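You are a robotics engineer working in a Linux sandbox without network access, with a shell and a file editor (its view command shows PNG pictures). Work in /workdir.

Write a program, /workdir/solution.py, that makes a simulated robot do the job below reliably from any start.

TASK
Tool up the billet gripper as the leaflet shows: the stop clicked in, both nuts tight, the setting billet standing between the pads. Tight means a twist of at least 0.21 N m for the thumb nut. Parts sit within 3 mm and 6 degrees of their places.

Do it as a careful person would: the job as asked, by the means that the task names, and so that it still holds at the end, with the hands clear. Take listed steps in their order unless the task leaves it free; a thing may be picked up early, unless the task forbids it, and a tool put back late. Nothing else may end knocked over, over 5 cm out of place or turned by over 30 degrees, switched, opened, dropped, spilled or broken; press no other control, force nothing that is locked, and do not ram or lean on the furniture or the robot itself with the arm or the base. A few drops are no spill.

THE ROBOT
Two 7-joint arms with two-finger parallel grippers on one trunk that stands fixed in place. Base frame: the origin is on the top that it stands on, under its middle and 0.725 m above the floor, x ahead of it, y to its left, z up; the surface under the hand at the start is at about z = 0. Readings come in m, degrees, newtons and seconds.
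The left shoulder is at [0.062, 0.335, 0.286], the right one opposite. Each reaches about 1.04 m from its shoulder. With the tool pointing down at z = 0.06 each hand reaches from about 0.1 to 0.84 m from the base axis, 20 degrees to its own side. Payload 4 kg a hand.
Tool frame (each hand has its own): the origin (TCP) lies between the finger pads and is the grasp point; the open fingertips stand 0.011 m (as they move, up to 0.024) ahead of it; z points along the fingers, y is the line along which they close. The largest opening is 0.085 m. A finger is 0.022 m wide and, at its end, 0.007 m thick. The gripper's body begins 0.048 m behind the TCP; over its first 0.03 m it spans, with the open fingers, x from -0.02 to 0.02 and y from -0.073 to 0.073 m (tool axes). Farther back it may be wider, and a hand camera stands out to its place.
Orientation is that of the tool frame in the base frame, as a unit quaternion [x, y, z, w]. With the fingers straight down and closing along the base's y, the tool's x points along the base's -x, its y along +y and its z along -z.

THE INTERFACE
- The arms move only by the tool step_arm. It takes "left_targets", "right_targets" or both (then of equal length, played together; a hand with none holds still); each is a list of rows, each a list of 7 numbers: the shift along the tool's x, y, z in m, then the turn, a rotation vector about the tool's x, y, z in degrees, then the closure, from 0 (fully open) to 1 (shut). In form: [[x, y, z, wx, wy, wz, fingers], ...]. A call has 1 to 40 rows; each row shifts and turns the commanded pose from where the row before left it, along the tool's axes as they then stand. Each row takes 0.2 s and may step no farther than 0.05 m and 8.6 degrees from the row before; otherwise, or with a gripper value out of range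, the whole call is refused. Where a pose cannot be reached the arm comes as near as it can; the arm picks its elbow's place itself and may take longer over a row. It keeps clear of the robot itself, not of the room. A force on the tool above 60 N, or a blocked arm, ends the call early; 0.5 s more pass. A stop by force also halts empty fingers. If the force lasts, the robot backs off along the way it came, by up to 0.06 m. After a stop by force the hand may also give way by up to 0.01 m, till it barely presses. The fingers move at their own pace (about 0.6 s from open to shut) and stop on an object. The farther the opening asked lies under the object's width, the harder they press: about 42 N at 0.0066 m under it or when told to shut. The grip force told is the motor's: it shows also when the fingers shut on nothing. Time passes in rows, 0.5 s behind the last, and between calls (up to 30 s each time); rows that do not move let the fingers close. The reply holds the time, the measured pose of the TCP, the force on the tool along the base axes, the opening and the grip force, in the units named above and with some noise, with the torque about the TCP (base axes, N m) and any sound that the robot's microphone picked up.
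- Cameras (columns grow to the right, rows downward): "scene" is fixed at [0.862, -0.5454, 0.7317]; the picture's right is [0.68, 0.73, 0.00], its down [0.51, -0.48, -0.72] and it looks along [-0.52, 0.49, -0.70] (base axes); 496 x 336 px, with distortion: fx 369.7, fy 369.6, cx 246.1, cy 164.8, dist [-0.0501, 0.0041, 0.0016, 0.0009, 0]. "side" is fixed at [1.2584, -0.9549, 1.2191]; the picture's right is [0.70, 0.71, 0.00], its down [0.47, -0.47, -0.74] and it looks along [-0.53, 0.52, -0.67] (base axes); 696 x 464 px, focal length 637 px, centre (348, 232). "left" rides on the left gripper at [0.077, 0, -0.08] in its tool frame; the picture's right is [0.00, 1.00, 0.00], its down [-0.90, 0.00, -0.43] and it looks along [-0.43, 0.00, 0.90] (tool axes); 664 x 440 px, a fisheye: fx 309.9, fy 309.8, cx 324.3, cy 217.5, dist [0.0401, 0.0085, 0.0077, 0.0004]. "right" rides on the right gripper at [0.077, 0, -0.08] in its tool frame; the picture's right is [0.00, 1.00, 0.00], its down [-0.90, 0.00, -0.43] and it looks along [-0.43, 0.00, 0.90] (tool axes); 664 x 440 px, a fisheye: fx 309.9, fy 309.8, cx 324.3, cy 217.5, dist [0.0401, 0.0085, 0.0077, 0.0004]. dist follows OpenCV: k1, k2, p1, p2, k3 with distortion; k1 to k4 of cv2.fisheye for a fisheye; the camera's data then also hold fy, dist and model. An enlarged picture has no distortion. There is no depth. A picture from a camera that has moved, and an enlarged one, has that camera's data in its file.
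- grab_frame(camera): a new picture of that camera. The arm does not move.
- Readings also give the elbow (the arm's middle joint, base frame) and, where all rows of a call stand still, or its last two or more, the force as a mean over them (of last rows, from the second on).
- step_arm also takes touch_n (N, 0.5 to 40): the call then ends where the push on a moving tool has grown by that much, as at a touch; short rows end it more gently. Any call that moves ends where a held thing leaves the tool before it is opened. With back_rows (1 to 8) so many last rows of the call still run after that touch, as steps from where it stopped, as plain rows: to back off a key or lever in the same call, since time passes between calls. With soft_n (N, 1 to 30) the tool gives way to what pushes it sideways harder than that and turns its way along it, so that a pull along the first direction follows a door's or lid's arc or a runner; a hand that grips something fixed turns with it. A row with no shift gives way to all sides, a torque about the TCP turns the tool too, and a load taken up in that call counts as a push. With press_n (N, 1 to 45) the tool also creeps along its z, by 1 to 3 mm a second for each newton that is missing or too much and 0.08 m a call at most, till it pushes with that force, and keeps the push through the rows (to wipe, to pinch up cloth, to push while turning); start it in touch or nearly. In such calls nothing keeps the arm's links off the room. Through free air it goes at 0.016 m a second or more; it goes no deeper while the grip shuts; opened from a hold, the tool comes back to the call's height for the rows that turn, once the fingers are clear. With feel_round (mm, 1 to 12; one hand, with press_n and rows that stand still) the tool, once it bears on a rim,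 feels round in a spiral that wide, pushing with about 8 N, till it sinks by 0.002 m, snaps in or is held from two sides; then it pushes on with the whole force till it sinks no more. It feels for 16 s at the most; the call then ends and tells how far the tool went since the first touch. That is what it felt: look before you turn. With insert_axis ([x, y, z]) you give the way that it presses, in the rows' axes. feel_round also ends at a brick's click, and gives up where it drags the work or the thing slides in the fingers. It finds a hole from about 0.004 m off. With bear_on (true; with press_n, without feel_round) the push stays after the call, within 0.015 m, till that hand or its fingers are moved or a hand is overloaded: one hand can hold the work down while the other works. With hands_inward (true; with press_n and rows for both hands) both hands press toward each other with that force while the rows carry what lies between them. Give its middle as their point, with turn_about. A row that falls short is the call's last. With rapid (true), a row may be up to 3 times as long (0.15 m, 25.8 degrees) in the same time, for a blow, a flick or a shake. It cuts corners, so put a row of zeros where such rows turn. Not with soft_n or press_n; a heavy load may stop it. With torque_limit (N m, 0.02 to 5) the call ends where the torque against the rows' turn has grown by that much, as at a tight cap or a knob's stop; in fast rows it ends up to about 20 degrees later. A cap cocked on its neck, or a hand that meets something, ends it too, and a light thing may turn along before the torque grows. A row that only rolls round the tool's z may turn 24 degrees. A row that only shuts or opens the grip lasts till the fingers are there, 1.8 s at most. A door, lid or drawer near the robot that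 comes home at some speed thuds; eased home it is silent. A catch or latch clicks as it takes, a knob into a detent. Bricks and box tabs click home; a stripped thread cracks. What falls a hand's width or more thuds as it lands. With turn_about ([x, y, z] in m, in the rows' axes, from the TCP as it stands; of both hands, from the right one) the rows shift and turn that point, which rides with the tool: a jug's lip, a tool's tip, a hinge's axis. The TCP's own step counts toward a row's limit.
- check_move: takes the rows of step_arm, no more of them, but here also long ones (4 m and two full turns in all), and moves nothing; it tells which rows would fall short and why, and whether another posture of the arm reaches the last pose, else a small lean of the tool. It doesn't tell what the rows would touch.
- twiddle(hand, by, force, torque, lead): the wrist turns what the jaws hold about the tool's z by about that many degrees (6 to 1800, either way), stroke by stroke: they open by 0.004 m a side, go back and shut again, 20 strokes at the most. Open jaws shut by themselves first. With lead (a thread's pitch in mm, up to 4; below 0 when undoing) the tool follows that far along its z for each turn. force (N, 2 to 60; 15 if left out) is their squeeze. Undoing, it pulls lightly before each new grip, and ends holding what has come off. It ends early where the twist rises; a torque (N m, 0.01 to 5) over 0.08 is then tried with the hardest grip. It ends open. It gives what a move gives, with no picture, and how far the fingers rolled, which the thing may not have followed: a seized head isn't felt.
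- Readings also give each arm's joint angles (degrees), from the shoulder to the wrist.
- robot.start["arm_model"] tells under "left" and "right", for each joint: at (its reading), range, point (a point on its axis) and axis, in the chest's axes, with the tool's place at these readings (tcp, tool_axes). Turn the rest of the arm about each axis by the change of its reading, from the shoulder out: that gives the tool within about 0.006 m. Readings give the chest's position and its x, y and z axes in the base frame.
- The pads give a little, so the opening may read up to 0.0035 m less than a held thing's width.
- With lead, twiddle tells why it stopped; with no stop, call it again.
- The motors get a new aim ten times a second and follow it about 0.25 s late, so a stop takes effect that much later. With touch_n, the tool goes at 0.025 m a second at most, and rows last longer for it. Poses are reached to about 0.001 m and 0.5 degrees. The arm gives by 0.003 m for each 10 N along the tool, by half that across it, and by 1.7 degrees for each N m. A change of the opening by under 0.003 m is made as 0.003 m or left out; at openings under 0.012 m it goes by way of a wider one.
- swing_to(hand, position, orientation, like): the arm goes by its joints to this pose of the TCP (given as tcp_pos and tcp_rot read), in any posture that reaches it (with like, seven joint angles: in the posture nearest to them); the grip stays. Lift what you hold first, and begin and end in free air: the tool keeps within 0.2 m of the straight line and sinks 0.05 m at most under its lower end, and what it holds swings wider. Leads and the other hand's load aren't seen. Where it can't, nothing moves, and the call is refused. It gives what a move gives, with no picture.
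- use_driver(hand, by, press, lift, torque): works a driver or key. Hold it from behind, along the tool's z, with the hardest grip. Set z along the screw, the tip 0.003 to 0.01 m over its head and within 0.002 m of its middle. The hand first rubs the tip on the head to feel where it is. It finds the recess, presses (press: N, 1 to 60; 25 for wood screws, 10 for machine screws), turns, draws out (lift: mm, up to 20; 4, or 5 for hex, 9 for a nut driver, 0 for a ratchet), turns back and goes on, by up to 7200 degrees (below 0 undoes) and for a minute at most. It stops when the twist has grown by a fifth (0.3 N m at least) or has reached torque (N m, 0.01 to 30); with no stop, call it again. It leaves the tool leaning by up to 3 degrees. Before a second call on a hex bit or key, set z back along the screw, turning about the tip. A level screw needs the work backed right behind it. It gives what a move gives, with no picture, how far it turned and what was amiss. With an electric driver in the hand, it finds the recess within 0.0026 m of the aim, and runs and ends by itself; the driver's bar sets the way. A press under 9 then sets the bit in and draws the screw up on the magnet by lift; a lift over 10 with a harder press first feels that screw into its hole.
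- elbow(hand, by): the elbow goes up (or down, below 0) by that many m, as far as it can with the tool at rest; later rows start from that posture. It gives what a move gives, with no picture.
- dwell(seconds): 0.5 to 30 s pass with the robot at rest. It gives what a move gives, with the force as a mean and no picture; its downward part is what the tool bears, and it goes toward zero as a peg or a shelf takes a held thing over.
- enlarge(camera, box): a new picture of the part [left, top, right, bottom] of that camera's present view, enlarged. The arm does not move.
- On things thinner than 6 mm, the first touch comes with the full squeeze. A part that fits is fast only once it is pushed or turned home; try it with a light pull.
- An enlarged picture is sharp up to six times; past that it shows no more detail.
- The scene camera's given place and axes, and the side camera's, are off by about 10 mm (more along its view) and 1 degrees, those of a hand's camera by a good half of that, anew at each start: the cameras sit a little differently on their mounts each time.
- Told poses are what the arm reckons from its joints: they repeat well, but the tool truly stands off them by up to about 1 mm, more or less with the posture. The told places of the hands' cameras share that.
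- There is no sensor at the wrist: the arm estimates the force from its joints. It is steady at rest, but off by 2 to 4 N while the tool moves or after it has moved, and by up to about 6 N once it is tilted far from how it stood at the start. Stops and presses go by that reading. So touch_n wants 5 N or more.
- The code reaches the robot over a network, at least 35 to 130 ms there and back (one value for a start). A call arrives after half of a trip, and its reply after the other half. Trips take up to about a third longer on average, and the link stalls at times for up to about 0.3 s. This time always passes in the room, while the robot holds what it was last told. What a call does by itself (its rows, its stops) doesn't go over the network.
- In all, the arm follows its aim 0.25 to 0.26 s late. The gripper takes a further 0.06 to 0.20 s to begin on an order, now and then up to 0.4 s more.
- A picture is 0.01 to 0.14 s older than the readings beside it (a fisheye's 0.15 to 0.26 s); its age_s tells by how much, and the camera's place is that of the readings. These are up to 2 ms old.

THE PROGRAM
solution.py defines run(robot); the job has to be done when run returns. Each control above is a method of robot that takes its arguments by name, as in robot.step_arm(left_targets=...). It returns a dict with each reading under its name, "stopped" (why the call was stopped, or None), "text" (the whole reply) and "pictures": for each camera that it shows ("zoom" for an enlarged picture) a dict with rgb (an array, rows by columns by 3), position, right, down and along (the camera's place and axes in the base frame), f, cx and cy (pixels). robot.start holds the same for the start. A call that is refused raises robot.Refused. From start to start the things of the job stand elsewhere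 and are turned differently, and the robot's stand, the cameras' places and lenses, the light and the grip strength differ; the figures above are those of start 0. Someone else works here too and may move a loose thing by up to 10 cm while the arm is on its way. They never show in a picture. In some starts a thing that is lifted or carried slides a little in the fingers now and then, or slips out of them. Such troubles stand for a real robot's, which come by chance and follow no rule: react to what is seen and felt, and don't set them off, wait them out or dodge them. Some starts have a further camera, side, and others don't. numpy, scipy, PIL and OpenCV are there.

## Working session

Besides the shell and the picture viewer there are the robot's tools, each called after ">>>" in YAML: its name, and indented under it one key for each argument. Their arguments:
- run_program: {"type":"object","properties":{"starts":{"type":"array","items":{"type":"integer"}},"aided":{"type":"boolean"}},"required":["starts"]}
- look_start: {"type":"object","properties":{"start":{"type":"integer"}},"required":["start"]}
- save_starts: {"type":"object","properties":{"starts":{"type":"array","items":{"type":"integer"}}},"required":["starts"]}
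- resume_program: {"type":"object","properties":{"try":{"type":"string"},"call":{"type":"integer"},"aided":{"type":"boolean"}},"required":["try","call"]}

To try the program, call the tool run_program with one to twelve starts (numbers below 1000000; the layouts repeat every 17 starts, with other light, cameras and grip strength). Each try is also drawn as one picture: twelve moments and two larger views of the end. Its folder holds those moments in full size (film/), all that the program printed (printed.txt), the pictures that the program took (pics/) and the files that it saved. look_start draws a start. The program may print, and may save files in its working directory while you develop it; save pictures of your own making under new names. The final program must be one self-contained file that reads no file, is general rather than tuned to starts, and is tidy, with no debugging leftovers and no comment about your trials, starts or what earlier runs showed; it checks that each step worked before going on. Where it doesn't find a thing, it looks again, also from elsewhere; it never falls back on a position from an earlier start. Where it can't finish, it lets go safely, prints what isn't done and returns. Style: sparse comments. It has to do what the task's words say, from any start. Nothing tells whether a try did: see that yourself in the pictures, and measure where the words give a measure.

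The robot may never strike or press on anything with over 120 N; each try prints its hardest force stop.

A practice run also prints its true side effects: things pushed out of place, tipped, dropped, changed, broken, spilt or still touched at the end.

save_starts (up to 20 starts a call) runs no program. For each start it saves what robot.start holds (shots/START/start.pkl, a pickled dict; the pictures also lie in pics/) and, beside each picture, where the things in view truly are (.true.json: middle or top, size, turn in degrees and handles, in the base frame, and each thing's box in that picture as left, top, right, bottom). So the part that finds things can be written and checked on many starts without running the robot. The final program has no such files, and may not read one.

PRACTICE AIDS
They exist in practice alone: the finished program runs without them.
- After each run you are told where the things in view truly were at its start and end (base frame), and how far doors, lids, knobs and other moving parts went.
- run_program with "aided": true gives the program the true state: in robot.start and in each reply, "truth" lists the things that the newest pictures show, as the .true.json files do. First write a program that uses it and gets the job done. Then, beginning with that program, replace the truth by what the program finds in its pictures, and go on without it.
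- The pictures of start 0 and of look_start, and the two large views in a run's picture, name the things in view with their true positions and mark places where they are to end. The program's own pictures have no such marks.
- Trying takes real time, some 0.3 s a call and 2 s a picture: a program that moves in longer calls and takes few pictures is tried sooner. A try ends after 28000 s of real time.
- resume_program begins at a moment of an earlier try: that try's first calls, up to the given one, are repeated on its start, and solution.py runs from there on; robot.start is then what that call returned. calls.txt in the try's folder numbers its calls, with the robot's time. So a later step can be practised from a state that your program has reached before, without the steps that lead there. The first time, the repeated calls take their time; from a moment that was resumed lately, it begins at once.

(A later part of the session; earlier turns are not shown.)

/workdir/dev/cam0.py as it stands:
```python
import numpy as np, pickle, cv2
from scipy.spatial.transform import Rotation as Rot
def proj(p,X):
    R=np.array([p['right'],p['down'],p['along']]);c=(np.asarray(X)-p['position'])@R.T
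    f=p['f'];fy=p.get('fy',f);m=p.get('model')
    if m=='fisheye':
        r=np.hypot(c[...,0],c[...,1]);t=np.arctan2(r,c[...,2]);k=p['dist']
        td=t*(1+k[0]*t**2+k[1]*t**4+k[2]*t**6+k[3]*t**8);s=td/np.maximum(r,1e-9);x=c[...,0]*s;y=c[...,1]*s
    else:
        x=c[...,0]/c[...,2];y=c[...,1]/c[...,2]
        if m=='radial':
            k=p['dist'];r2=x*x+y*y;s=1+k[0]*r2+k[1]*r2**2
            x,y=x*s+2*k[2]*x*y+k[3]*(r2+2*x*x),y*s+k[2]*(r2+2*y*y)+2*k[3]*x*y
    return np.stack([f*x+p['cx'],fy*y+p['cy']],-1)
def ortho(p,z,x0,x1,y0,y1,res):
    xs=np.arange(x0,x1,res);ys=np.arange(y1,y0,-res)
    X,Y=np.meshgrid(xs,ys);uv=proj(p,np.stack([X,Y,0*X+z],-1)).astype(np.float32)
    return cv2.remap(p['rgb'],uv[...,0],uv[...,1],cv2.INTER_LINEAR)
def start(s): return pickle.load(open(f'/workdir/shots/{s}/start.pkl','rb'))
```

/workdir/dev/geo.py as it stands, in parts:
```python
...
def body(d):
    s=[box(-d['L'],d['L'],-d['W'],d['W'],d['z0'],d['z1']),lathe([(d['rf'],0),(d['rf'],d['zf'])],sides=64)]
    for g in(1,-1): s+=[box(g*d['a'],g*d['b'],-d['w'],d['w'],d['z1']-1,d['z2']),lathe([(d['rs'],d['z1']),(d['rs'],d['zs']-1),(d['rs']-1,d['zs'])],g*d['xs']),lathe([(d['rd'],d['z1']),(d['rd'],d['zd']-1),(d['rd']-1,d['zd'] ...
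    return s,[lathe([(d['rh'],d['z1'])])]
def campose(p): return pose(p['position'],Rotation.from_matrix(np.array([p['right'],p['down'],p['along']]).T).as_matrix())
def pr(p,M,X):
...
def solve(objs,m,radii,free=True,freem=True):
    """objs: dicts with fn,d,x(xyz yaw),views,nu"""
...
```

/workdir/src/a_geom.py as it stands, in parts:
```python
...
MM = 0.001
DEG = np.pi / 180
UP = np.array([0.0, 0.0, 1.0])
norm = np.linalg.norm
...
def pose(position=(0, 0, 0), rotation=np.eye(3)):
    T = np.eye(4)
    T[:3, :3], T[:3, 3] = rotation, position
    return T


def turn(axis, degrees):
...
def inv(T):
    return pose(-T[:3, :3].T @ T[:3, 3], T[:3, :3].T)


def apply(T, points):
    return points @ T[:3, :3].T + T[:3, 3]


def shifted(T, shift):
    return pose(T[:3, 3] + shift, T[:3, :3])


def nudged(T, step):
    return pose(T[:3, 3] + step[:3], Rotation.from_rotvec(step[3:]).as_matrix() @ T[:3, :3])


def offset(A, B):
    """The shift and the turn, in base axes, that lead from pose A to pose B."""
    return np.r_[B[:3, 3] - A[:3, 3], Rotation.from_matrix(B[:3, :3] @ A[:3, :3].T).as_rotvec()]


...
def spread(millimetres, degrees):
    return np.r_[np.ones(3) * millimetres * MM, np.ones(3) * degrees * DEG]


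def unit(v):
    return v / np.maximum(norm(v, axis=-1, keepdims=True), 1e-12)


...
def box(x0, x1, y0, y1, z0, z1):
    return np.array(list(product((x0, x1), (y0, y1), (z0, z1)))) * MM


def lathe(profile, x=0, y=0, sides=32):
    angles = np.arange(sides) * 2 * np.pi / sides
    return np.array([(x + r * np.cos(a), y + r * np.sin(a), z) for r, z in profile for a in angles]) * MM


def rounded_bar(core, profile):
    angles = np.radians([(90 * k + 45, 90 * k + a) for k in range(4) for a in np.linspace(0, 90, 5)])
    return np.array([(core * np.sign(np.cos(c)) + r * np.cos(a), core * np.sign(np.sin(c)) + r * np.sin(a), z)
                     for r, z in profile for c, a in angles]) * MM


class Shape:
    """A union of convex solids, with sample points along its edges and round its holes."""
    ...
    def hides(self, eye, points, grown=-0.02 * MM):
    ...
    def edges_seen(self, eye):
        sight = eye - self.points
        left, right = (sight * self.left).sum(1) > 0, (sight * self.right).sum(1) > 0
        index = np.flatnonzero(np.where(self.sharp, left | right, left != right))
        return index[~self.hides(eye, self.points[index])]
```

View /workdir/pics/m.png

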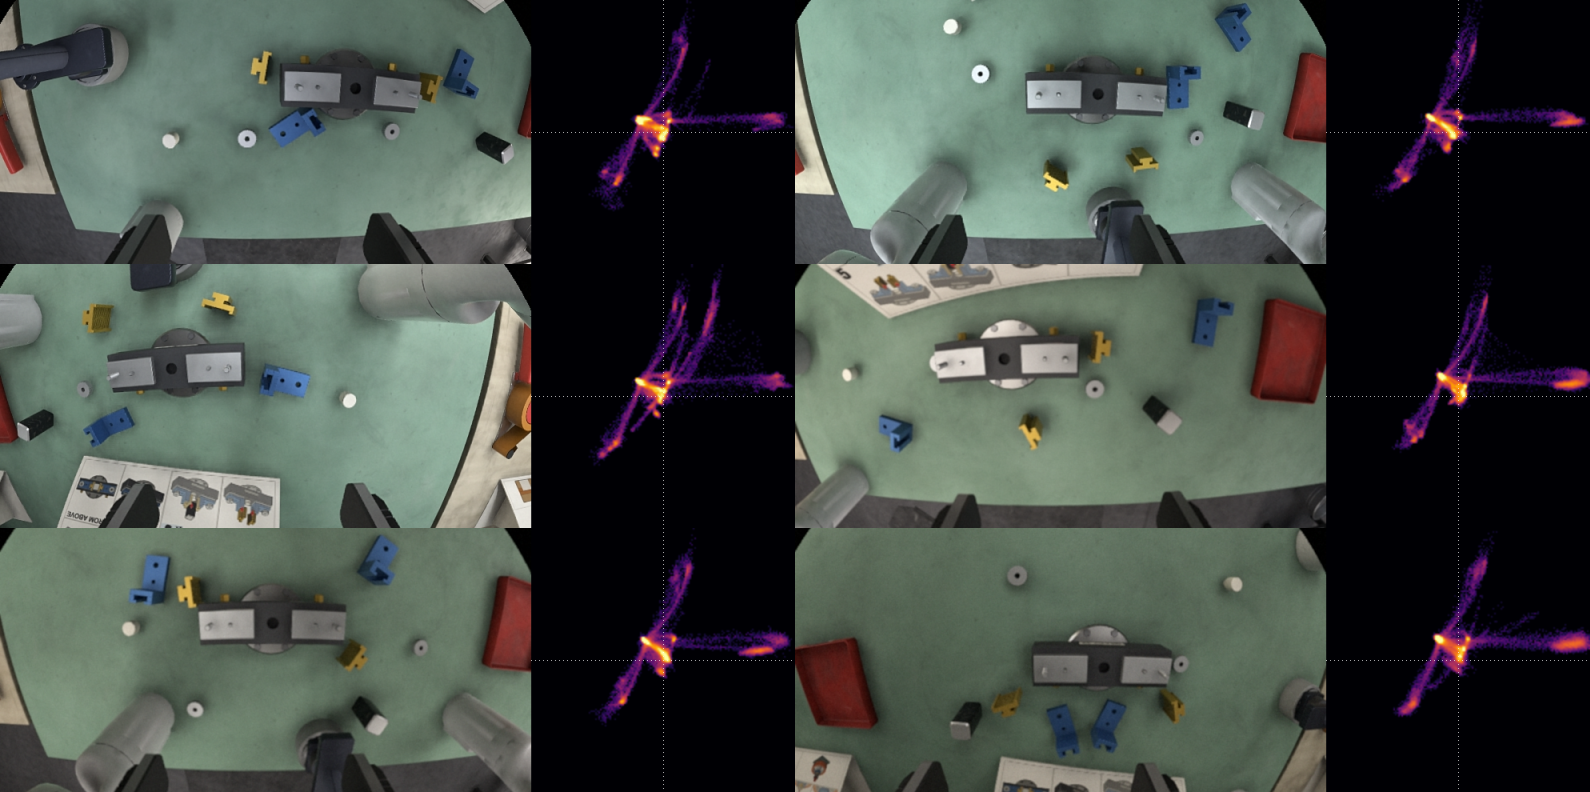

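```bash
cd /workdir && cat > /tmp/b.py <<'EOF'
import sys;sys.path.insert(0,'dev')
from geo import *
import geo
b,m=pickle.load(open('/tmp/geo3.pkl','rb'))
def body2(d):
    s,h=body(d);s[1]=lathe([(d['rf'],0),(d['rf'],d['zf']-d['cf']),(d['rf']-d['cf'],d['zf'])],sides=64);return s,h
b['fn']=body2;b['d'].update(rf=55,zf=10,cf=2)
m,ims=solve([b],m,[5,4,3,2],freem=False)
EOF
python3 /tmp/b.py | tail -1 | cut -c1-330
cat > src/b_parts.py <<'EOF'


# ---------------------------------------------------------------- the things of the job (mm)

@dataclass(eq=False)
class Kind:
    name: str
    colour: str
    shape: Shape
    bulk: Shape
    middle: float = 0.0           # height at which its colour is looked for
    period: float = 360           # turn about its own axis after which it looks the same; 0 if round
    reversible: bool = False      # looks the same upside down
    downs: tuple = ((0, 0, -1),)  # sides it can rest on, from upright to the most awkward
    holds: tuple = ()             # (middle, closing axis, width, depth of the fingertips, fit to mount with)

    def rest(self, index):
        R = Rotation.align_vectors([-UP], [self.downs[index]])[0].as_matrix()
        corners = self.shape.corners @ R.T
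        low, high = corners.min(0), corners.max(0)
        return pose(-np.r_[(low + high)[:2] / 2, low[2]], R)

    def twins(self):
        spins = [turn('z', a) for a in range(0, 360, self.period or 30)]
        flip = pose(UP * self.shape.corners[:, 2].max()) @ turn('x', 180)
        return spins + [S @ flip for S in spins if self.reversible]


@dataclass(eq=False)
class Thing:
    kind: Kind
    T: np.ndarray = None
    mounted: bool = False

    @property
    def centre(self):
        corners = self.kind.bulk.corners
        return apply(self.T, (corners.min(0) + corners.max(0)) / 2)


SIDES = (1, -1)
X, Y, Z = (1, 0, 0), (0, 1, 0), (0, 0, 1)
ROUND = [(np.cos(a), np.sin(a), 0) for a in np.radians(np.arange(0, 180, 30))]

BODY = Kind(
    'gripper body', 'grey',
    Shape([box(-105, 105, -30, 30, 11.6, 55.2), lathe([(55, 0), (55, 10), (53, 12)], sides=48)]
          + [box(26.25 * s, 101.85 * s, -19.8, 19.8, 54, 65) for s in SIDES]
          + [lathe([(4, 60), (4, 90.3), (3, 91.3)], 85 * s, sides=16) for s in SIDES]
          + [lathe([(2.85, 60), (2.85, 73.4), (1.85, 74.4)], 58 * s, sides=16) for s in SIDES],
          [lathe([(8.45, 55.2)])]),
    Shape([box(-105, 105, -30, 30, 11, 55), lathe([(56, 0), (56, 15)], sides=12)]
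          + [box(26 * s, 102 * s, -20, 20, 54, 65) for s in SIDES]
          + [box(81 * s, 89 * s, -4, 4, 60, 91) for s in SIDES]
          + [box(64 * s, 77 * s, -43, 43, 22, 38) for s in SIDES]),
    middle=0.05, period=180)
LEAFLET = Kind(
    'leaflet', 'grey',
    Shape([np.vstack([box(-210, 210, -96.5, -95, 0, 0.1), box(-210, 210, 44, 45.5, 264, 264.1)])], spacing=6 * MM),
    Shape([np.vstack([box(-211, 211, -98, 97, 0, 1), box(-211, 211, 42, 48, 264, 266)])]))
FINGER = Kind(
    'gripper finger', 'blue',
    Shape([box(-37.5, 37.5, -19, 19, 0, 11.8), box(17.6, 25.4, -19, 19, 0, 52)]
          + [box(17.6, 37.5, 11.5 * s, 19 * s, 0, 52) for s in SIDES]
          + [box(33.6, 37.5, 6.65 * s, 19 * s, 0, 52) for s in SIDES],
          [lathe([(4.65, 11.8)], -22.5), lathe([(3.43, 11.8)], 4.5)]),
    Shape([box(-37.5, 37.5, -19, 19, 0, 12), box(17.5, 37.5, -19, 19, 0, 52)]),
    middle=0.012, downs=((0, 0, -1), (1, 0, 0), (0, 1, 0), (0, -1, 0), (-40.2, 0, 55.1)),
    holds=(((25, 0, 36), Y, 38, 14, True), ((27.5, 0, 38), X, 20, 12, False), ((12, 0, 10), Y, 38, 6, False)))
PAD = Kind(
    'jaw pad', 'yellow',
    Shape([box(-7.75, -0.7, -22, 22, 0, 54), box(-7.75, 11.5, -6.07, 6.07, 0, 54), box(4.23, 11.5, -11.05, 11.05, 0, 54)]
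          + [box(-11.5, -0.7, 17.57 * s, 22 * s, 0, 54) for s in SIDES]),
    Shape([box(-11.5, -0.7, -22, 22, 0, 54), box(-7.75, 11.5, -11, 11, 0, 54)]),
    middle=0.025, reversible=True, downs=((0, 0, -1), (-1, 0, 0), (1, 0, 0), (10.95, 12.2, 0)),
    holds=(((-5, 0, 40), Y, 44, 12, True), ((1.9, 0, 40), X, 19.3, 12, False), ((0, 0, 27), Z, 54, 8, False)))
BILLET = Kind(
    'setting billet', 'grey',
    Shape([rounded_bar(11.4, [(2.8, 0), (5.1, 2.3), (5.1, 77.7), (2.8, 80)])]),
    Shape([box(-16.5, 16.5, -16.5, 16.5, 0, 80)]),
    middle=0.03, period=90, reversible=True, downs=((0, 0, -1), (1, 0, 0)),
    holds=tuple(((0, 0, z), axis, 33, depth, fit) for z, depth, fit in ((66, 14, True), (50, 10, False)) for axis in (X, Y)))
STOP = Kind(
    'end stop', 'grey',
    Shape([lathe([(12.1, 12), (12.1, 29), (11.1, 30)]), lathe([(7.3, 0), (7.3, 20)])]),
    Shape([lathe([(12.3, 12), (12.3, 30)], sides=12), lathe([(8, 0), (8, 20)], sides=8)]),
    middle=0.022, period=0, downs=((0, 0, -1), (1, 0, 0), (0, 0, 1)),
    holds=tuple(((0, 0, 22), axis, 24, 7, True) for axis in ROUND))
NUT = Kind(
    'thumb nut', 'grey',
    Shape([lathe([(14.6, 4.9), (14.6, 17)]), lathe([(9.15, 0), (9.15, 10)])], [lathe([(4.33, 17)]), lathe([(4.33, 0)])]),
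    Shape([lathe([(14.9, 5), (14.9, 17)], sides=12), lathe([(9.5, 0), (9.5, 10)], sides=8)]),
    middle=0.016, period=0, downs=((0, 0, -1), (1, 0, 0), (0, 0, 1)),
    holds=tuple(((0, 0, 11), axis, 29, 6, True) for axis in ROUND))
TRAY = Kind('scrap tray', 'red', None, Shape([box(-105, 105, -105, 105, 0, 32)]))
STAND = Kind('robot stand', 'grey', None, Shape(
    [lathe([(54, 0), (54, 80)], sides=12), box(-110, 68, -33, 33, 75, 110),
     np.vstack([box(-25, 20, -20, 20, 100, 101), box(-265, -220, -20, 20, 1000, 1001)])]
    + [lathe([(52, 0), (52, 340)], 60, 330 * s, sides=12) for s in SIDES]))


def fingertip(width):
    """How far the fingertips stand ahead of the TCP at this opening."""
    return np.sqrt(0.0575 ** 2 - (width / 2 - 0.0055) ** 2) - 0.033


@lru_cache(maxsize=None)
def jaws_shape(millimetres):
    h, t = millimetres / 2, fingertip(millimetres * MM) / MM
    solids = [box(-20, 20, -42, 42, -98, -48)]
    for s in SIDES:
        links = [(h, t - 38), (h + 14, t - 38), (h + 32, t - 45), (66 + h / 4, -68), (66 + h / 4, -95), (8, -80)]
        solids += [box(-11, 11, s * h, s * (h + 7), t - 38, t), box(-8, 8, s * h, s * (h + 13), t - 40, t - 6),
                   np.array([(19.5 * x, s * y, z) for x in SIDES for y, z in links]) * MM]
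    return Shape(solids, spacing=5 * MM)


WRIST = Shape([lathe([(41, -98), (41, -310)], sides=8), box(58, 102, -19, 19, -122, -66),
               box(30, 86, -47, 47, -176, -138)], spacing=10 * MM)
EOF
cat > src/c_vision.py <<'EOF'


# ---------------------------------------------------------------- seeing

def ramp(value, low, high):
    return np.clip((value - low) / (high - low), 0, 1)


def chroma(rgb):
    level = np.log(cv2.GaussianBlur(rgb.astype(np.float32), (0, 0), 0.8) + 15)
    return level[..., [0, 2]] - level[..., [1]]


def bench_tint(pictures):
    values = np.vstack([chroma(p['rgb'])[::4, ::4].reshape(-1, 2) for p in pictures])
    return np.median(values[(values.sum(1) < -0.17) & (np.abs(values).max(1) < 0.35)], axis=0)


def lookup(image, uv):
    uv = uv.astype(np.float32)
    return cv2.remap(image, uv[..., 0], uv[..., 1], cv2.INTER_LINEAR, borderMode=cv2.BORDER_REPLICATE)


@dataclass
class Lens:
    """What is learnt about the hand camera: how it sits off its told place, and its colour cast."""
    mount: np.ndarray
    tint: np.ndarray = None


class View:
    def __init__(self, picture, lens, tool, width):
        self.picture, self.lens = picture, lens
        axes = np.array([picture['right'], picture['down'], picture['along']]).T
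        self.told = pose(picture['position'], Rotation.from_matrix(axes).as_matrix())
        self.jaws = (jaws_shape(round(width / MM)), tool)
        self.size = np.array(picture['rgb'].shape[1::-1])
        tones = cv2.GaussianBlur(np.sqrt(picture['rgb'].astype(np.float32) + 10), (0, 0), 0.8)
        self.tones = 3 * tones - 2 * tones.mean(2, keepdims=True)
        self._colours = None

    @property
    def T(self):
        return self.told @ self.lens.mount

    @property
    def eye(self):
        return self.T[:3, 3]

    def colour(self, name):
        if self._colours is None:
            r, b = np.moveaxis(chroma(self.picture['rgb']) - self.lens.tint, 2, 0)
            maps = {'blue': ramp(b - r, 0.2, 0.4), 'yellow': ramp(-b, 0.12, 0.28) * ramp(r - b, 0.2, 0.3),
                    'red': ramp(r + b, 0.5, 0.7) * ramp(r, 0.4, 0.5)}
            rest = np.clip(1 - sum(maps.values()), 0, 1)
            maps['grey'] = rest * ramp(r + b, 0.08, 0.2)
            maps['bench'] = rest - maps['grey']
            self._colours = {key: value.astype(np.float32) for key, value in maps.items()}
        return self._colours[name]

    def project(self, points, told=False):
        p = self.picture
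        local = apply(inv(self.told if told else self.T), points)
        if p.get('model') == 'fisheye':
            angle = np.arctan2(norm(local[..., :2], axis=-1, keepdims=True), local[..., 2:])
            flat = unit(local[..., :2]) * angle * np.polyval([*p['dist'][::-1], 1], angle ** 2)
        else:
            flat = local[..., :2] / np.maximum(local[..., 2:], 1e-4)
        return flat * [p['f'], p.get('fy', p['f'])] + [p['cx'], p['cy']]

    def scale(self, point):
        return self.picture['f'] / norm(point - self.eye)

    def hidden(self, points, blockers, grown):
        flat, covered = points.reshape(-1, 3), np.zeros(points.size // 3, bool)
        rays = unit(flat - self.eye)
        for shape, T in blockers:
            near = norm(np.cross(rays, T[:3, 3] - self.eye), axis=1) < shape.radius + 2 * abs(grown)
            if near.any():
                covered[near] |= shape.hides(apply(inv(T), self.eye), apply(inv(T), flat[near]), grown)
        return covered.reshape(points.shape[:-1])

    def sees(self, points, blockers=(), grown=0.0):
        uv = self.project(points)
        inside = ((uv > 4) & (uv < self.size - 5)).all(-1) & (unit(points - self.eye) @ self.T[:3, 2] > 0.5)
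        return inside & ~self.hidden(points, [self.jaws], 1.5 * MM) & ~self.hidden(points, blockers, grown)

    def evidence(self, colour, points, things):
        """+1 where a colour shows that no known thing explains, -1 where it is missing, 0 where unknown."""
        value = (2 * lookup(self.colour(colour), self.project(points)) - 1) * self.sees(points)
        ground = self.eye + (points - self.eye) * self.eye[2] / (self.eye[2] - points[..., 2:])
        for thing in things:
            covered = self.hidden(ground, [(thing.kind.bulk, thing.T)], MM)
            value[covered] = np.clip(value[covered], -0.2, 0 if thing.kind.colour == colour or thing.kind is LEAFLET else 1)
        return value

    def edges_near(self, uv, normals, reach):
        """Offset and strength (0 to 1) of the likeliest picture edge along each normal."""
        steps = np.arange(-int(reach) - 4, int(reach) + 5)
        line = uv[:, None] + steps[:, None] * normals[:, None]
        along = normals[:, None, ::-1] * [1, -1]
        profile = sum(lookup(self.tones, line + k * along) for k in range(-2, 3)) / 5
        slope = norm(profile[:, 2:] - profile[:, :-2], axis=2)
        before, here, after = slope[:, :-2], slope[:, 1:-1], slope[:, 2:]
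        strength = np.maximum(here - 0.25, 0) / (here + 0.25) * ((here > before) & (here >= after))
        best = np.arange(len(uv)), (strength * np.exp(-(steps[2:-2] / reach) ** 2)).argmax(1)
        fraction = (before - after)[best] / (2 * (before - 2 * here + after)[best] - 1e-9)
        return steps[2:-2][best[1]] + np.clip(fraction, -0.5, 0.5), np.minimum(2.5 * strength[best], 1)


def edge_errors(shape, T, view, reach, blockers):
    """Visible edge points, the directions across them, how far the picture's edges lie off, and weights."""
    index = shape.edges_seen(apply(inv(T), view.eye))
    index = index[::1 + len(index) // 700]
    index = index[view.sees(apply(T, shape.points[index]), blockers, -0.3 * MM)]
    points, tangents = apply(T, shape.points[index]), shape.tangents[index] @ T[:3, :3].T
    across = np.cross(tangents, unit(points - view.eye))
    keep = norm(across, axis=1) > 0.3
    if keep.sum() < 12:
        return None
    points, tangents, across = points[keep], tangents[keep], unit(across[keep])
    uv = view.project(points)
    normals = unit(view.project(points + 1e-4 * tangents) - uv)[:, ::-1] * [1, -1]
    gain = ((view.project(points + 1e-4 * across) - uv) * normals).sum(1) / 1e-4
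    found, strength = view.edges_near(uv, normals, max(1.5, reach * np.abs(gain).mean()))
    return points, across, found / gain, strength


def track(shape, T, views, reaches, doubt, frame=None, blockers=(), lens_doubt=None):
    """Fits a shape's edges to the pictures. doubt is how far T may be off, in the axes of frame.

    With lens_doubt the camera's mount is fitted too. Returns the pose and the share of edges found.
    """
    frame = pose(T[:3, 3]) if frame is None else frame
    lens, start = views[0].lens, inv(frame) @ T
    mount, state, score = lens.mount, np.zeros(12), 0.0
    prior = np.diag(np.r_[doubt, spread(1e-4, 1e-4) if lens_doubt is None else lens_doubt] ** -2.0)
    for reach in np.array(reaches) * MM:
        rows = []
        for view in views:
            found = edge_errors(shape, T, view, reach, blockers)
            if found is not None:
                points, across, error, strength = found
                blocks = [s * np.c_[across @ F[:3, :3], np.cross(points - F[:3, 3], across) @ F[:3, :3]]
                          for s, F in ((1, frame), (-1, view.T))]
                grain = max(0.45 / view.scale(points.mean(0)), 0.1 * MM)
                rows.append(np.c_[blocks[0], blocks[1], error, strength, np.full(len(error), grain)])
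        if not rows:
            return T, 0.0
        rows = np.vstack(rows)
        J, (error, strength, grain) = rows[:, :12], rows[:, 12:].T
        width, step = np.maximum(grain, reach / 3), np.zeros(12)
        for _ in range(5):
            weight = 0.3 * strength / (width ** 2 + (error - J @ step) ** 2)
            step = np.linalg.solve(J.T * weight @ J + prior, J.T @ (weight * error) - prior @ state)
        state += step
        T = frame @ nudged(np.eye(4), state[:6]) @ start
        if lens_doubt is not None:
            lens.mount = mount @ nudged(np.eye(4), state[6:])
        score = float(np.mean(strength * (np.abs(error - J @ step) < 1.5 * grain + 0.15 * MM)))
    return T, score


def plane_grid(centre, half, cell, height):
    steps = np.arange(-round(half / cell), round(half / cell) + 1) * cell
    x, y = np.meshgrid(centre[0] + steps, centre[1] + steps)
    return np.stack([x, y, np.full(x.shape, height)], axis=2)


def peaks(values, count, gap):
    values, found = values.astype(np.float32), []
    for _ in range(count):
        row, column = np.unravel_index(values.argmax(), values.shape)
        found.append((values[row, column], row, column))
        cv2.circle(values, (int(column), int(row)), gap, -1e9, -1)
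    return found


def match_rectangles(values, grid, rectangles, yaws, count):
    """The places and turns at which weighted rectangles (x0, x1, y0, y1, weight) fit a map best."""
    cell = grid[0, 1, 0] - grid[0, 0, 0]
    half = int(1.3 * np.abs(np.array(rectangles)[:, :4]).max() / cell)
    scores = []
    for yaw in yaws:
        x, y, _ = np.moveaxis(apply(turn('z', -yaw), plane_grid((0, 0), half * cell, cell, 0)), 2, 0)
        template = np.zeros(x.shape, np.float32)
        for x0, x1, y0, y1, weight in rectangles:
            template[(x > x0) & (x < x1) & (y > y0) & (y < y1)] = weight
        scores.append(cv2.filter2D(values.astype(np.float32), -1, template, borderType=cv2.BORDER_CONSTANT))
    scores = np.array(scores)
    return [pose(grid[r, c] * [1, 1, 0]) @ turn('z', yaws[scores[:, r, c].argmax()])
            for _, r, c in peaks(scores.max(0), count, 8)]


def match_outline(kind, rest, views, near, radius, things):
    """Resting poses near a place whose outlines cover most of the kind's colour, best first."""
    cell, half = 1.5 * MM, 0.06
    height = near[2] + apply(rest, kind.bulk.corners)[:, 2].mean()
    grid = plane_grid(near, radius + half, cell, height)
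    maps = [view.evidence(kind.colour, grid, things).astype(np.float32) for view in views]
    n, found = round(half / cell), []
    for yaw in range(0, max(1, kind.period) if abs(rest[2, 2]) > 0.99 else 360, 10):
        T, total = pose(near) @ turn('z', yaw) @ rest, 0
        for view, values in zip(views, maps):
            template = np.zeros((2 * n + 1, 2 * n + 1), np.float32)
            for solid in kind.shape.solids:
                rays = apply(T, solid) - view.eye
                flat = (view.eye + rays * (height - view.eye[2]) / rays[:, 2:] - near)[:, :2] / cell + n
                cv2.fillConvexPoly(template, cv2.convexHull((16 * flat).astype(np.int32)), 1.0, shift=4)
            total = total + cv2.matchTemplate(values, template, cv2.TM_CCORR)
        value, row, column = peaks(total, 1, 1)[0]
        found.append((value, shifted(T, (grid[row + n, column + n] - near) * [1, 1, 0])))
    best = [f for i, f in enumerate(found) if f[0] >= max(found[i - 1][0], found[(i + 1) % len(found)][0])]
    return [T for _, T in sorted(best, key=lambda f: -f[0])[:3]]


def coloured_share(thing, views, blockers=()):
    """The share of a thing's visible inside that has its colour, or None if it is out of sight."""
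    solid = thing.kind.bulk.solids[0]
    points = apply(thing.T, np.vstack([solid.mean(0) + k * (solid - solid.mean(0)) for k in (0.3, 0.55, 0.8)]))
    values = np.concatenate([lookup(v.colour(thing.kind.colour), v.project(points)[None])[0][v.sees(points, blockers, 2 * MM)]
                             for v in views])
    return values.mean() if len(values) > 0.6 * len(points) else None


ON_BENCH = np.array([20 * MM, 20 * MM, 0.5 * MM, 0.2 * DEG, 0.2 * DEG, 20 * DEG])


class Bench:
    """Where everything stands, as far as the pictures tell."""

    def __init__(self):
        self.body, self.leaflet, self.tray = Thing(BODY), Thing(LEAFLET), Thing(TRAY)
        self.stand = Thing(STAND, np.eye(4))
        self.parts = [Thing(kind) for kind in (FINGER, FINGER, PAD, PAD, BILLET, STOP, NUT, NUT)]
        self.low, self.high = np.array([-0.1, -0.6]), np.array([1.1, 0.6])
        self.wall = None

    def things(self, *without):
        every = [self.stand, self.body, self.leaflet, self.tray] + self.parts
        return [t for t in every if t.T is not None and t not in without]

    def solids(self, *without):
        return [(t.kind.bulk, t.T) for t in self.things(*without)]

    @staticmethod
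    def grid(height):
        return plane_grid((0.5, 0), 0.62, 5 * MM, height)

    def colour_maps(self, views, colour, height, things=()):
        grid = self.grid(height)
        return grid, np.array([view.evidence(colour, grid, things) for view in views])

    def find_body(self, views):
        """Finds the body and, with it, how the camera sits on its mount."""
        grid, maps = self.colour_maps(views, 'grey', BODY.middle)
        mean = maps.sum(0) / np.maximum(np.abs(maps).sum(0), 2)
        guesses = match_rectangles(mean, grid, [(-0.135, 0.135, -0.065, 0.065, -0.6), (-0.105, 0.105, -0.033, 0.033, 1)],
                                   np.arange(0, 180, 4), 3)
        lens, best = views[0].lens, (0.0, None, np.eye(4))
        for guess, along in product(guesses, (0, 10, -10, 20, -20)):
            lens.mount = pose(UP * along * MM)
            T, score = track(BODY.shape, guess, views, (9, 7, 5, 4, 3, 2, 1.5), ON_BENCH, lens_doubt=spread(8, 0.7))
            log('body', along, T[:3, 3] / MM, score)  #dbg
            best = max(best, (score, T, lens.mount), key=lambda b: b[0])
            if score > 0.55:
                break
        lens.mount = best[2]
        self.body.T = best[1] if best[0] > 0.4 else None

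    def find_surroundings(self, views):
        grid, maps = self.colour_maps(views, 'bench', 0)
        bare = cv2.morphologyEx((maps.max(0) > 0.5).astype(np.uint8), cv2.MORPH_OPEN, np.ones((3, 3), np.uint8))
        labels = cv2.connectedComponents(bare)[1]
        top = grid[labels == np.bincount(labels[bare > 0]).argmax()][:, :2]
        self.low, self.high = np.percentile(top, [0.2, 99.8], axis=0)
        on_top = ((grid[..., :2] >= self.low) & (grid[..., :2] <= self.high)).all(2)
        covered = np.where(maps.max(0) > 0.5, -1, maps.min(0) < -0.5) * on_top
        guesses = match_rectangles(covered, grid, [(-0.25, 0.25, -0.14, -0.03, -1), (-0.21, 0.21, -0.097, 0.05, 1)],
                                   np.arange(0, 360, 3), 4)
        fits = [track(LEAFLET.shape, T, views, (16, 12, 8, 5, 3), ON_BENCH) for T in guesses]
        T, score = max(fits, key=lambda fit: fit[1])
        log('leaflet', T[:3, 3] / MM, [round(f[1], 2) for f in fits], self.low, self.high)  #dbg
        if score > 0.3:
            self.leaflet.T = T
            axis = np.abs(T[:2, 1]).argmax()
            self.wall = (axis, self.high[axis])
        grid, maps = self.colour_maps(views, 'red', 0.02)
        red = (maps.sum(0) > 0.9) & on_top
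        if red.sum() > 300:
            self.tray.T = match_rectangles(np.sign(maps.sum(0)) * on_top, grid, [(-0.095, 0.095, -0.095, 0.095, 1)], [0], 1)[0]

    def identify(self, part, views, near, radius, rests=(0,)):
        """The best fitting resting pose of a part near a place, and its score."""
        kind, blockers = part.kind, self.solids(part)
        spot = (near + UP * kind.middle)[None]
        views = sorted((v for v in views if v.sees(spot, blockers)[0]), key=lambda v: -v.scale(near))[:4]
        best = (None, 0.0)
        for index in rests if views else ():
            for guess in match_outline(kind, kind.rest(index), views, near, radius, self.things(part)):
                T, score = track(kind.shape, guess, views, (4, 3, 2, 1.2, 0.7), ON_BENCH, blockers=blockers)
                score *= ramp(coloured_share(Thing(kind, T), views, blockers) or 0, 0.1, 0.5)
                best = max(best, (T, score), key=lambda b: b[1])
        return best

    def spots(self, kind, views):
        """Places on the bench where the kind's colour shows and no known thing stands."""
        grid, maps = self.colour_maps(views, kind.colour, kind.middle, self.things())
        mean = cv2.GaussianBlur(maps.sum(0) / (np.abs(maps).sum(0) + 0.5), (0, 0), 1.2)
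        mean[((grid[..., :2] < self.low + 0.01) | (grid[..., :2] > self.high - 0.01)).any(2)] = -1
        return [grid[r, c] * [1, 1, 0] for value, r, c in peaks(mean, 12, 9) if value > 0.15]

    def find_parts(self, views):
        for kind in dict.fromkeys(p.kind for p in self.parts if p.T is None):
            missing = [p for p in self.parts if p.kind is kind and p.T is None]
            fits = [self.identify(missing[0], views, spot, 0.03) for spot in self.spots(kind, views)]
            log(kind.name, [(T[:2, 3].round(3).tolist(), round(float(s), 2)) for T, s in fits if T is not None])  #dbg
            for T, score in sorted(fits, key=lambda fit: -fit[1]):
                if missing and score > 0.45 and all(norm(t.centre - Thing(kind, T).centre) > 0.025 for t in self.things()):
                    missing.pop().T = T
EOF
cat > dev/build.py <<'EOF'
import glob,sys,re
final='final' in sys.argv
src=''.join(open(f).read() for f in sorted(glob.glob('/workdir/src/[a-z]_*.py')))
if final:
    src=''.join(l for l in src.splitlines(True) if not l.rstrip().endswith('#dbg'))
else:
    src+=open('/workdir/dev/dbg.py').read()
    for f in sys.argv[1:]:
        if f.endswith('.py'): src+='\n'+open(f).read()
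open('/workdir/dev/sol.py' if 'lib' in sys.argv else '/workdir/solution.py','w').write(src)
EOF
cat > dev/dbg.py <<'EOF'

import time, pickle
np.set_printoptions(precision=2, suppress=True, linewidth=220)
LOG = {'file': 'log.txt', 'clock': 0}
def log(*a):
    a = [round(float(x), 3) if isinstance(x, (float, np.floating)) else x for x in a]
    if LOG['file'] is None: print(*a, flush=True)
    elif LOG['file']:
        with open(LOG['file'], 'a') as f: print('[%.0f]' % LOG['clock'], *a, file=f)
def draw(view, items):
    im = view.picture['rgb'].copy()
    for shape, T in items:
        P = apply(T, shape.points[shape.edges_seen(apply(inv(T), view.eye))])
        for u in view.project(P[view.sees(P)]): cv2.circle(im, (int(u[0]*16), int(u[1]*16)), 8, (255, 0, 0), -1, cv2.LINE_AA, 4)
    return im
def yawof(T): return float(np.degrees(np.arctan2(T[1, 0], T[0, 0])))
def fmt(T): return 'None' if T is None else '%s yaw %.1f tilt %.1f' % ((T[:3, 3]/MM).round(1), yawof(T), np.degrees(np.arccos(np.clip(T[2, 2], -1, 1))))
def fo(v): return (v/spread(1, 1)).round(2)
EOF
cat > dev/tsurvey.py <<'EOF'
import sys,os,json,glob;os.environ['OPENBLAS_NUM_THREADS']='1';sys.path.insert(0,'/workdir/dev')
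from sol import *
from PIL import Image
LOG['file']=None
def truth(s):
    d={}
    for f in glob.glob(f'/workdir/shots/{s%17}/pics/*.true.json'):
        for t in json.load(open(f))['things']: d[(t['name'],tuple(t['centre']))]=t
    return list(d.values())
def sheet(ims,cols,sc,name='/workdir/pics/m.png'):
    ims=[cv2.resize(i,None,fx=sc,fy=sc,interpolation=cv2.INTER_AREA) for i in ims];ims+=[0*ims[0]]*(-len(ims)%cols)
    Image.fromarray(np.vstack([np.hstack(ims[i:i+cols]) for i in range(0,len(ims),cols)])).save(name)
if __name__=='__main__':
  ims=[]
  for s in map(int,sys.argv[1:]):
    D=pickle.load(open(f'/workdir/runs/008_start{s}/views.pkl','rb'));lens=Lens(np.eye(4),bench_tint([d[0] for d in D]))
    V=[View(p,lens,pose(r['right_tcp_pos'],Rotation.from_quat(r['right_tcp_rot']).as_matrix()),r['right_gripper_width']) for p,r in D]
    b=Bench();t=time.time();b.find_body(V);print(s,'mount',fo(offset(np.eye(4),lens.mount)),fmt(b.body.T),time.time()-t)
    b.find_surroundings(V);print(fmt(b.leaflet.T),fmt(b.tray.T),time.time()-t);b.find_parts(V);print(time.time()-t)
    o=[]
    for p in b.parts+[b.leaflet]:
        if p.T is None: o.append('MISSING '+p.kind.name);continue
        q=min((q for q in truth(s) if q['name']==p.kind.name),key=lambda q:norm(q['centre']-p.centre));per=p.kind.period or 1
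        o.append('%.1f/%.0f'%(norm((q['centre']-p.centre)[:2])/MM,(yawof(p.T)-q['yaw']+180*(p.kind is FINGER)+per/2)%per-per/2))
    print('ERR',o)
    ims.append(draw(V[2],[(t.kind.shape,t.T) for t in b.things() if t.kind.shape]))
  sheet(ims,2,1)
EOF
python3 dev/build.py lib && python3 dev/tsurvey.py 17 19 21 22 29 33 | cut -c1-330
```

```text
body2 [399.15 -68.78   0.06   0.06] {'L': 104.95, 'W': 29.93, 'z0': 11.27, 'z1': 55.05, 'rf': 55.02, 'zf': 10.41, 'a': 26.3, 'b': 101.85, 'w': 19.78, 'z2': 64.81, 'rs': 3.97, 'zs': 91.15, 'xs': 85.13, 'rd': 2.82, 'zd': 74.2, 'xd': 58.08, 'rh': 8.45, 'cf': -0.04} [ 0.05 -0.29 -0.02  0.57 -0.06  0.3   0.31 -0.02  0.07  0.06 -0.04 
body 0 [402.47 -66.68   0.03] 0.273
body 10 [403.13 -66.96   0.02] 0.326
body -10 [400.58 -66.34  -0.02] 0.238
body 20 [400.21 -67.75  -0.03] 0.701
17 mount [-1.95  5.62 16.26 -0.2  -0.7   0.43] [400.2 -67.8  -0. ] yaw -0.0 tilt 0.1 1.0912494659423828
leaflet [502.1  250.69   1.45] [0.93, 0.45, 0.36, 0.33] [-0.12 -0.38] [1.12 0.44]
[502.1 250.7   1.4] yaw -16.5 tilt 0.6 [950. -35.   0.] yaw 0.0 tilt 0.0 2.254840850830078
gripper finger [([0.32, -0.137], 0.85), ([0.626, -0.021], 0.83), ([0.626, -0.021], 0.83), ([0.331, -0.129], 0.36)]
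jaw pad [([0.266, -0.043], 0.83), ([0.536, -0.056], 0.86)]
setting billet [([0.151, -0.392], 0.2), ([0.195, -0.393], 0.27), ([0.258, -0.393], 0.23), ([0.434, -0.393], 0.15), ([0.284, 0.455], 0.09), ([1.008, 0.179], 0.36), ([0.157, 0.457], 0.07), ([1.008, 0.179], 0.36), ([0.39, -0.391], 0.22), ([0.474, -0.393], 0.15), ([-0.084, -0.393], 0.3), ([0.757, -0.393], 0.17)]
end stop [([0.243, -0.155], 0.3), ([1.009, 0.18], 0.23), ([1.009, 0.18], 0.25), ([0.493, -0.139], 0.36), ([0.131, -0.385], 0.17), ([0.117, -0.154], 0.85), ([1.0, 0.195], 0.3), ([0.138, -0.398], 0.15), ([0.135, 0.45], 0.12), ([0.192, -0.393], 0.11), ([0.267, -0.397], 0.16), ([0.267, 0.453], 0.08)]
thumb nut [([0.244, -0.157], 0.83), ([0.492, -0.14], 0.82), ([1.013, 0.172], 0.29), ([1.012, 0.174], 0.27), ([1.002, 0.194], 0.28), ([1.048, 0.211], 0.32), ([1.012, 0.225], 0.18), ([1.057, 0.261], 0.34), ([1.041, 0.174], 0.13), ([1.001, 0.252], 0.23), ([1.056, 0.265], 0.32), ([0.834, 0.461], 0.15)]
11.21068549156189
ERR ['0.2/-0', '0.4/0', '0.5/0', '0.3/-1', 'MISSING setting billet', '0.3/0', '0.3/-0', '0.2/0', '1.8/-0']
body 0 [232.66  50.75  -0.03] 0.687
19 mount [ 3.23  3.07 -6.08 -0.16  0.24  0.13] [232.7  50.7  -0. ] yaw 90.0 tilt 0.1 0.632814884185791
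leaflet [548.33  81.29   2.24] [0.72, 0.34, 0.2, 0.31] [-0.08 -0.61] [0.74 0.62]
[548.3  81.3   2.2] yaw -69.3 tilt 1.0 [ 265. -480.    0.] yaw 0.0 tilt 0.0 1.8360068798065186
gripper finger [([0.367, -0.208], 0.8), ([0.248, -0.1], 0.84), ([0.367, -0.208], 0.8)]
jaw pad [([0.12, -0.038], 0.91), ([0.085, 0.115], 0.72)]
setting billet [([-0.093, 0.119], 0.18), ([-0.093, -0.284], 0.15), ([-0.093, -0.299], 0.14), ([0.48, -0.553], 0.44), ([-0.093, 0.131], 0.15), ([-0.094, -0.057], 0.17), ([0.509, -0.553], 0.37), ([-0.093, -0.231], 0.18), ([-0.093, 0.261], 0.18), ([-0.093, 0.227], 0.2), ([0.541, -0.555], 0.3), ([-0.092, -0.313], 0.15)]
end stop [([0.48, -0.543], 0.35), ([0.159, -0.151], 0.36), ([0.571, -0.546], 0.18), ([0.262, 0.231], 0.35), ([0.571, -0.546], 0.17), ([-0.094, 0.251], 0.17), ([0.342, 0.274], 0.82), ([0.486, -0.606], 0.17), ([0.504, -0.636], 0.18), ([0.527, -0.621], 0.18), ([0.594, -0.635], 0.15), ([0.605, -0.537], 0.22)]
thumb nut [([0.477, -0.553], 0.31), ([0.158, -0.151], 0.79), ([0.572, -0.548], 0.23), ([0.263, 0.232], 0.78), ([0.572, -0.548], 0.23), ([0.49, -0.585], 0.2), ([0.51, -0.649], 0.25), ([0.525, -0.623], 0.15), ([0.604, -0.548], 0.25), ([0.579, -0.615], 0.31), ([-0.083, 0.304], 0.25), ([-0.087, 0.23], 0.16)]
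10.028635740280151
ERR ['0.6/-0', '1.0/0', '1.2/1', '0.9/-1', 'MISSING setting billet', '1.8/0', '1.7/0', '0.7/0', '3.2/-0']
body 0 [182.64   0.23  -0.02] 0.464
body 10 [182.04   1.58  -0.04] 0.598
21 mount [8.04 5.18 5.85 0.11 0.07 0.47] [182.    1.6  -0. ] yaw 89.9 tilt 0.1 0.7677040100097656
leaflet [475.63 -87.32   0.83] [0.32, 0.49, 0.43, 0.48] [-0.12 -0.62] [0.7  0.62]
[475.6 -87.3   0.8] yaw -97.1 tilt 0.8 [ 215. -530.    0.] yaw 0.0 tilt 0.0 1.933276653289795
gripper finger [([0.283, -0.148], 0.87), ([0.215, 0.17], 0.73), ([0.281, -0.142], 0.49)]
jaw pad [([0.09, -0.13], 0.72), ([0.093, 0.076], 0.61)]
setting billet [([0.478, -0.606], 0.19), ([0.527, -0.612], 0.22), ([0.159, 0.617], 0.18), ([0.192, 0.622], 0.19), ([0.275, 0.635], 0.3), ([0.269, -0.349], 0.31), ([0.446, 0.143], 0.3), ([0.452, -0.606], 0.44), ([-0.142, 0.15], 0.13), ([0.527, -0.613], 0.21), ([0.128, 0.622], 0.18), ([0.456, -0.604], 0.41)]
end stop [([0.493, -0.617], 0.2), ([0.21, -0.193], 0.34), ([0.512, -0.621], 0.22), ([0.417, 0.153], 0.3), ([0.456, -0.614], 0.26), ([0.128, 0.641], 0.13), ([0.269, -0.384], 0.28), ([0.203, 0.642], 0.08), ([0.281, 0.63], 0.1), ([0.513, -0.621], 0.25), ([-0.05, 0.609], 0.35), ([0.424, 0.629], 0.1)]
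thumb nut [([0.48, -0.634], 0.17), ([0.21, -0.196], 0.69), ([0.463, -0.613], 0.18), ([0.481, -0.629], 0.16), ([0.419, 0.152], 0.24), ([0.272, -0.39], 0.28), ([0.002, 0.201], 0.48), ([0.538, -0.629], 0.1), ([0.506, 0.146], 0.28), ([-0.063, 0.622], 0.27), ([0.4, 0.631], 0.19), ([0.419, 0.63], 0.16)]
9.34972620010376
ERR ['2.2/-0', '1.3/-1', '1.8/1', '0.8/0', 'MISSING setting billet', 'MISSING end stop', '3.6/0', '0.9/-0', '33.9/-0']
body 0 [501.09 -67.58   0.04] 0.65
22 mount [-3.72 -2.12  7.49 -0.43 -0.83  0.39] [501.1 -67.6   0. ] yaw -0.0 tilt 0.2 0.571012020111084
leaflet [483.43 134.63   1.78] [0.74, 0.41, 0.18, 0.41] [-0.1  -0.38] [1.12 0.44]
[483.4 134.6   1.8] yaw 5.6 tilt 1.1 [1035.  -35.    0.] yaw 0.0 tilt 0.0 1.6152989864349365
gripper finger [([0.251, -0.192], 0.76), ([0.826, -0.004], 0.72), ([0.826, -0.004], 0.73), ([0.25, -0.192], 0.79)]
jaw pad [([0.534, -0.189], 0.59), ([0.638, -0.054], 0.73)]
setting billet [([0.16, -0.392], 0.2), ([0.2, -0.393], 0.19), ([0.217, -0.393], 0.19), ([-0.112, -0.317], 0.16), ([0.266, -0.392], 0.18), ([-0.115, 0.138], 0.09), ([0.433, -0.393], 0.14), ([-0.112, -0.332], 0.16), ([-0.112, -0.257], 0.18), ([-0.125, 0.173], 0.15), ([0.236, 0.456], 0.05), ([0.195, 0.455], 0.05)]
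end stop [([0.122, -0.398], 0.09), ([-0.103, -0.282], 0.14), ([0.161, -0.404], 0.12), ([0.221, -0.402], 0.07), ([0.271, -0.398], 0.06), ([-0.103, -0.343], 0.08), ([1.101, 0.268], 0.23), ([0.633, -0.123], 0.31), ([0.377, -0.072], 0.35), ([0.44, -0.397], 0.04), ([1.101, 0.246], 0.2), ([0.338, -0.404], 0.09)]
thumb nut [([0.635, -0.124], 0.68), ([0.378, -0.071], 0.71), ([1.126, 0.268], 0.2), ([1.106, 0.241], 0.23), ([-0.118, -0.401], 0.03), ([-0.106, -0.284], 0.18), ([0.128, -0.398], 0.07), ([0.178, -0.076], 0.21), ([1.115, 0.275], 0.2), ([1.115, 0.173], 0.24), ([0.163, -0.394], 0.11), ([0.274, -0.404], 0.05)]
10.066102504730225
ERR ['0.7/0', '0.8/-0', '0.7/-1', '1.0/-1', 'MISSING setting billet', 'MISSING end stop', '0.5/-0', '1.0/0', '2.4/-0']
body 0 [232.    99.38   0.02] 0.696
29 mount [ 4.59 -0.18  3.5   0.22 -0.53  0.25] [232.   99.4   0. ] yaw 90.0 tilt 0.2 0.5359339714050293
leaflet [563.16  49.3    2.07] [0.74, 0.37, 0.37, 0.34] [-0.08 -0.62] [0.74 0.62]
[563.2  49.3   2.1] yaw -78.3 tilt 1.0 [ 265. -455.    0.] yaw 0.0 tilt 0.0 1.61073637008667
gripper finger [([0.339, -0.073], 0.75), ([0.307, 0.287], 0.76), ([0.307, 0.287], 0.76), ([0.345, -0.076], 0.34)]
jaw pad [([0.178, -0.034], 0.67), ([0.279, 0.221], 0.75)]
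setting billet [([0.494, -0.613], 0.24), ([0.49, -0.566], 0.19), ([-0.094, 0.124], 0.18), ([-0.095, -0.266], 0.16), ([-0.094, 0.139], 0.16), ([0.509, -0.507], 0.3), ([0.498, -0.506], 0.3), ([0.544, -0.508], 0.27), ([0.593, -0.613], 0.18), ([-0.095, -0.295], 0.18), ([-0.094, -0.215], 0.18), ([0.499, -0.586], 0.23)]
end stop [([0.477, -0.583], 0.26), ([0.476, -0.58], 0.27), ([0.198, -0.169], 0.31), ([0.509, -0.513], 0.22), ([0.565, -0.525], 0.17), ([0.565, -0.525], 0.16), ([0.601, -0.607], 0.1), ([0.505, -0.513], 0.32), ([0.077, 0.235], 0.35), ([0.571, -0.55], 0.29), ([0.231, 0.333], 0.83), ([0.553, -0.53], 0.27)]
thumb nut [([0.476, -0.58], 0.19), ([0.197, -0.171], 0.73), ([0.476, -0.579], 0.2), ([0.509, -0.53], 0.24), ([0.077, 0.236], 0.73), ([0.592, -0.563], 0.25), ([0.593, -0.563], 0.25), ([0.509, -0.53], 0.24), ([0.539, -0.526], 0.25), ([0.592, -0.563], 0.25), ([0.578, -0.564], 0.17), ([0.572, -0.564], 0.21)]
9.224344253540039
ERR ['0.9/0', '0.2/0', '0.6/-2', '0.5/-0', 'MISSING setting billet', '0.1/0', '0.6/0', '0.5/-0', '0.9/-0']
body 0 [498.76 -66.23   0.03] 0.483
body 10 [499.05 -66.44   0.01] 0.643
33 mount [ 8.49 -2.14 10.85 -0.04  0.1  -0.03] [499.  -66.4   0. ] yaw -179.9 tilt 0.2 0.6617076396942139
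leaflet [489.64 268.66   1.45] [0.94, 0.37, 0.34, 0.2] [-0.1  -0.38] [1.12 0.44]
[489.6 268.7   1.5] yaw -10.2 tilt 0.8 [1030.  -30.    0.] yaw 0.0 tilt 0.0 1.6543023586273193
gripper finger [([0.472, 0.05], 0.69), ([0.556, 0.06], 0.81), ([0.556, 0.059], 0.77), ([0.472, 0.049], 0.73)]
jaw pad [([0.361, 0.007], 0.68), ([0.649, 0.004], 0.76)]
setting billet [([0.159, -0.393], 0.19), ([0.183, -0.393], 0.19), ([0.201, -0.393], 0.21), ([-0.115, -0.287], 0.23), ([-0.116, 0.138], 0.15), ([0.284, -0.393], 0.22), ([0.582, -0.392], 0.18), ([0.398, -0.393], 0.17), ([-0.125, -0.232], 0.06), ([-0.128, 0.204], 0.12), ([-0.133, 0.158], 0.2), ([0.181, 0.457], 0.05)]
end stop [([-0.101, -0.305], 0.1), ([0.351, -0.066], 0.34), ([-0.125, -0.403], 0.06), ([0.626, -0.197], 0.27), ([1.086, 0.273], 0.16), ([0.156, -0.38], 0.12), ([-0.12, 0.298], 0.13), ([0.305, -0.382], 0.06), ([0.246, -0.391], 0.07), ([1.055, -0.402], 0.12), ([-0.119, 0.166], 0.09), ([-0.126, -0.284], 0.14)]
thumb nut [([0.353, -0.066], 0.71), ([0.627, -0.199], 0.74), ([-0.109, -0.308], 0.15), ([1.097, 0.277], 0.25), ([-0.136, -0.383], 0.06), ([1.112, 0.177], 0.27), ([1.097, 0.199], 0.28), ([1.098, 0.312], 0.19), ([0.271, -0.218], 0.26), ([0.808, 0.445], 0.2), ([0.743, 0.046], 0.27), ([0.86, 0.46], 0.24)]
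10.18314242362976
ERR ['1.0/0', '1.8/-0', '1.7/1', '2.2/0', 'MISSING setting billet', 'MISSING end stop', '1.2/0', '1.7/0', '3.4/-0']
```

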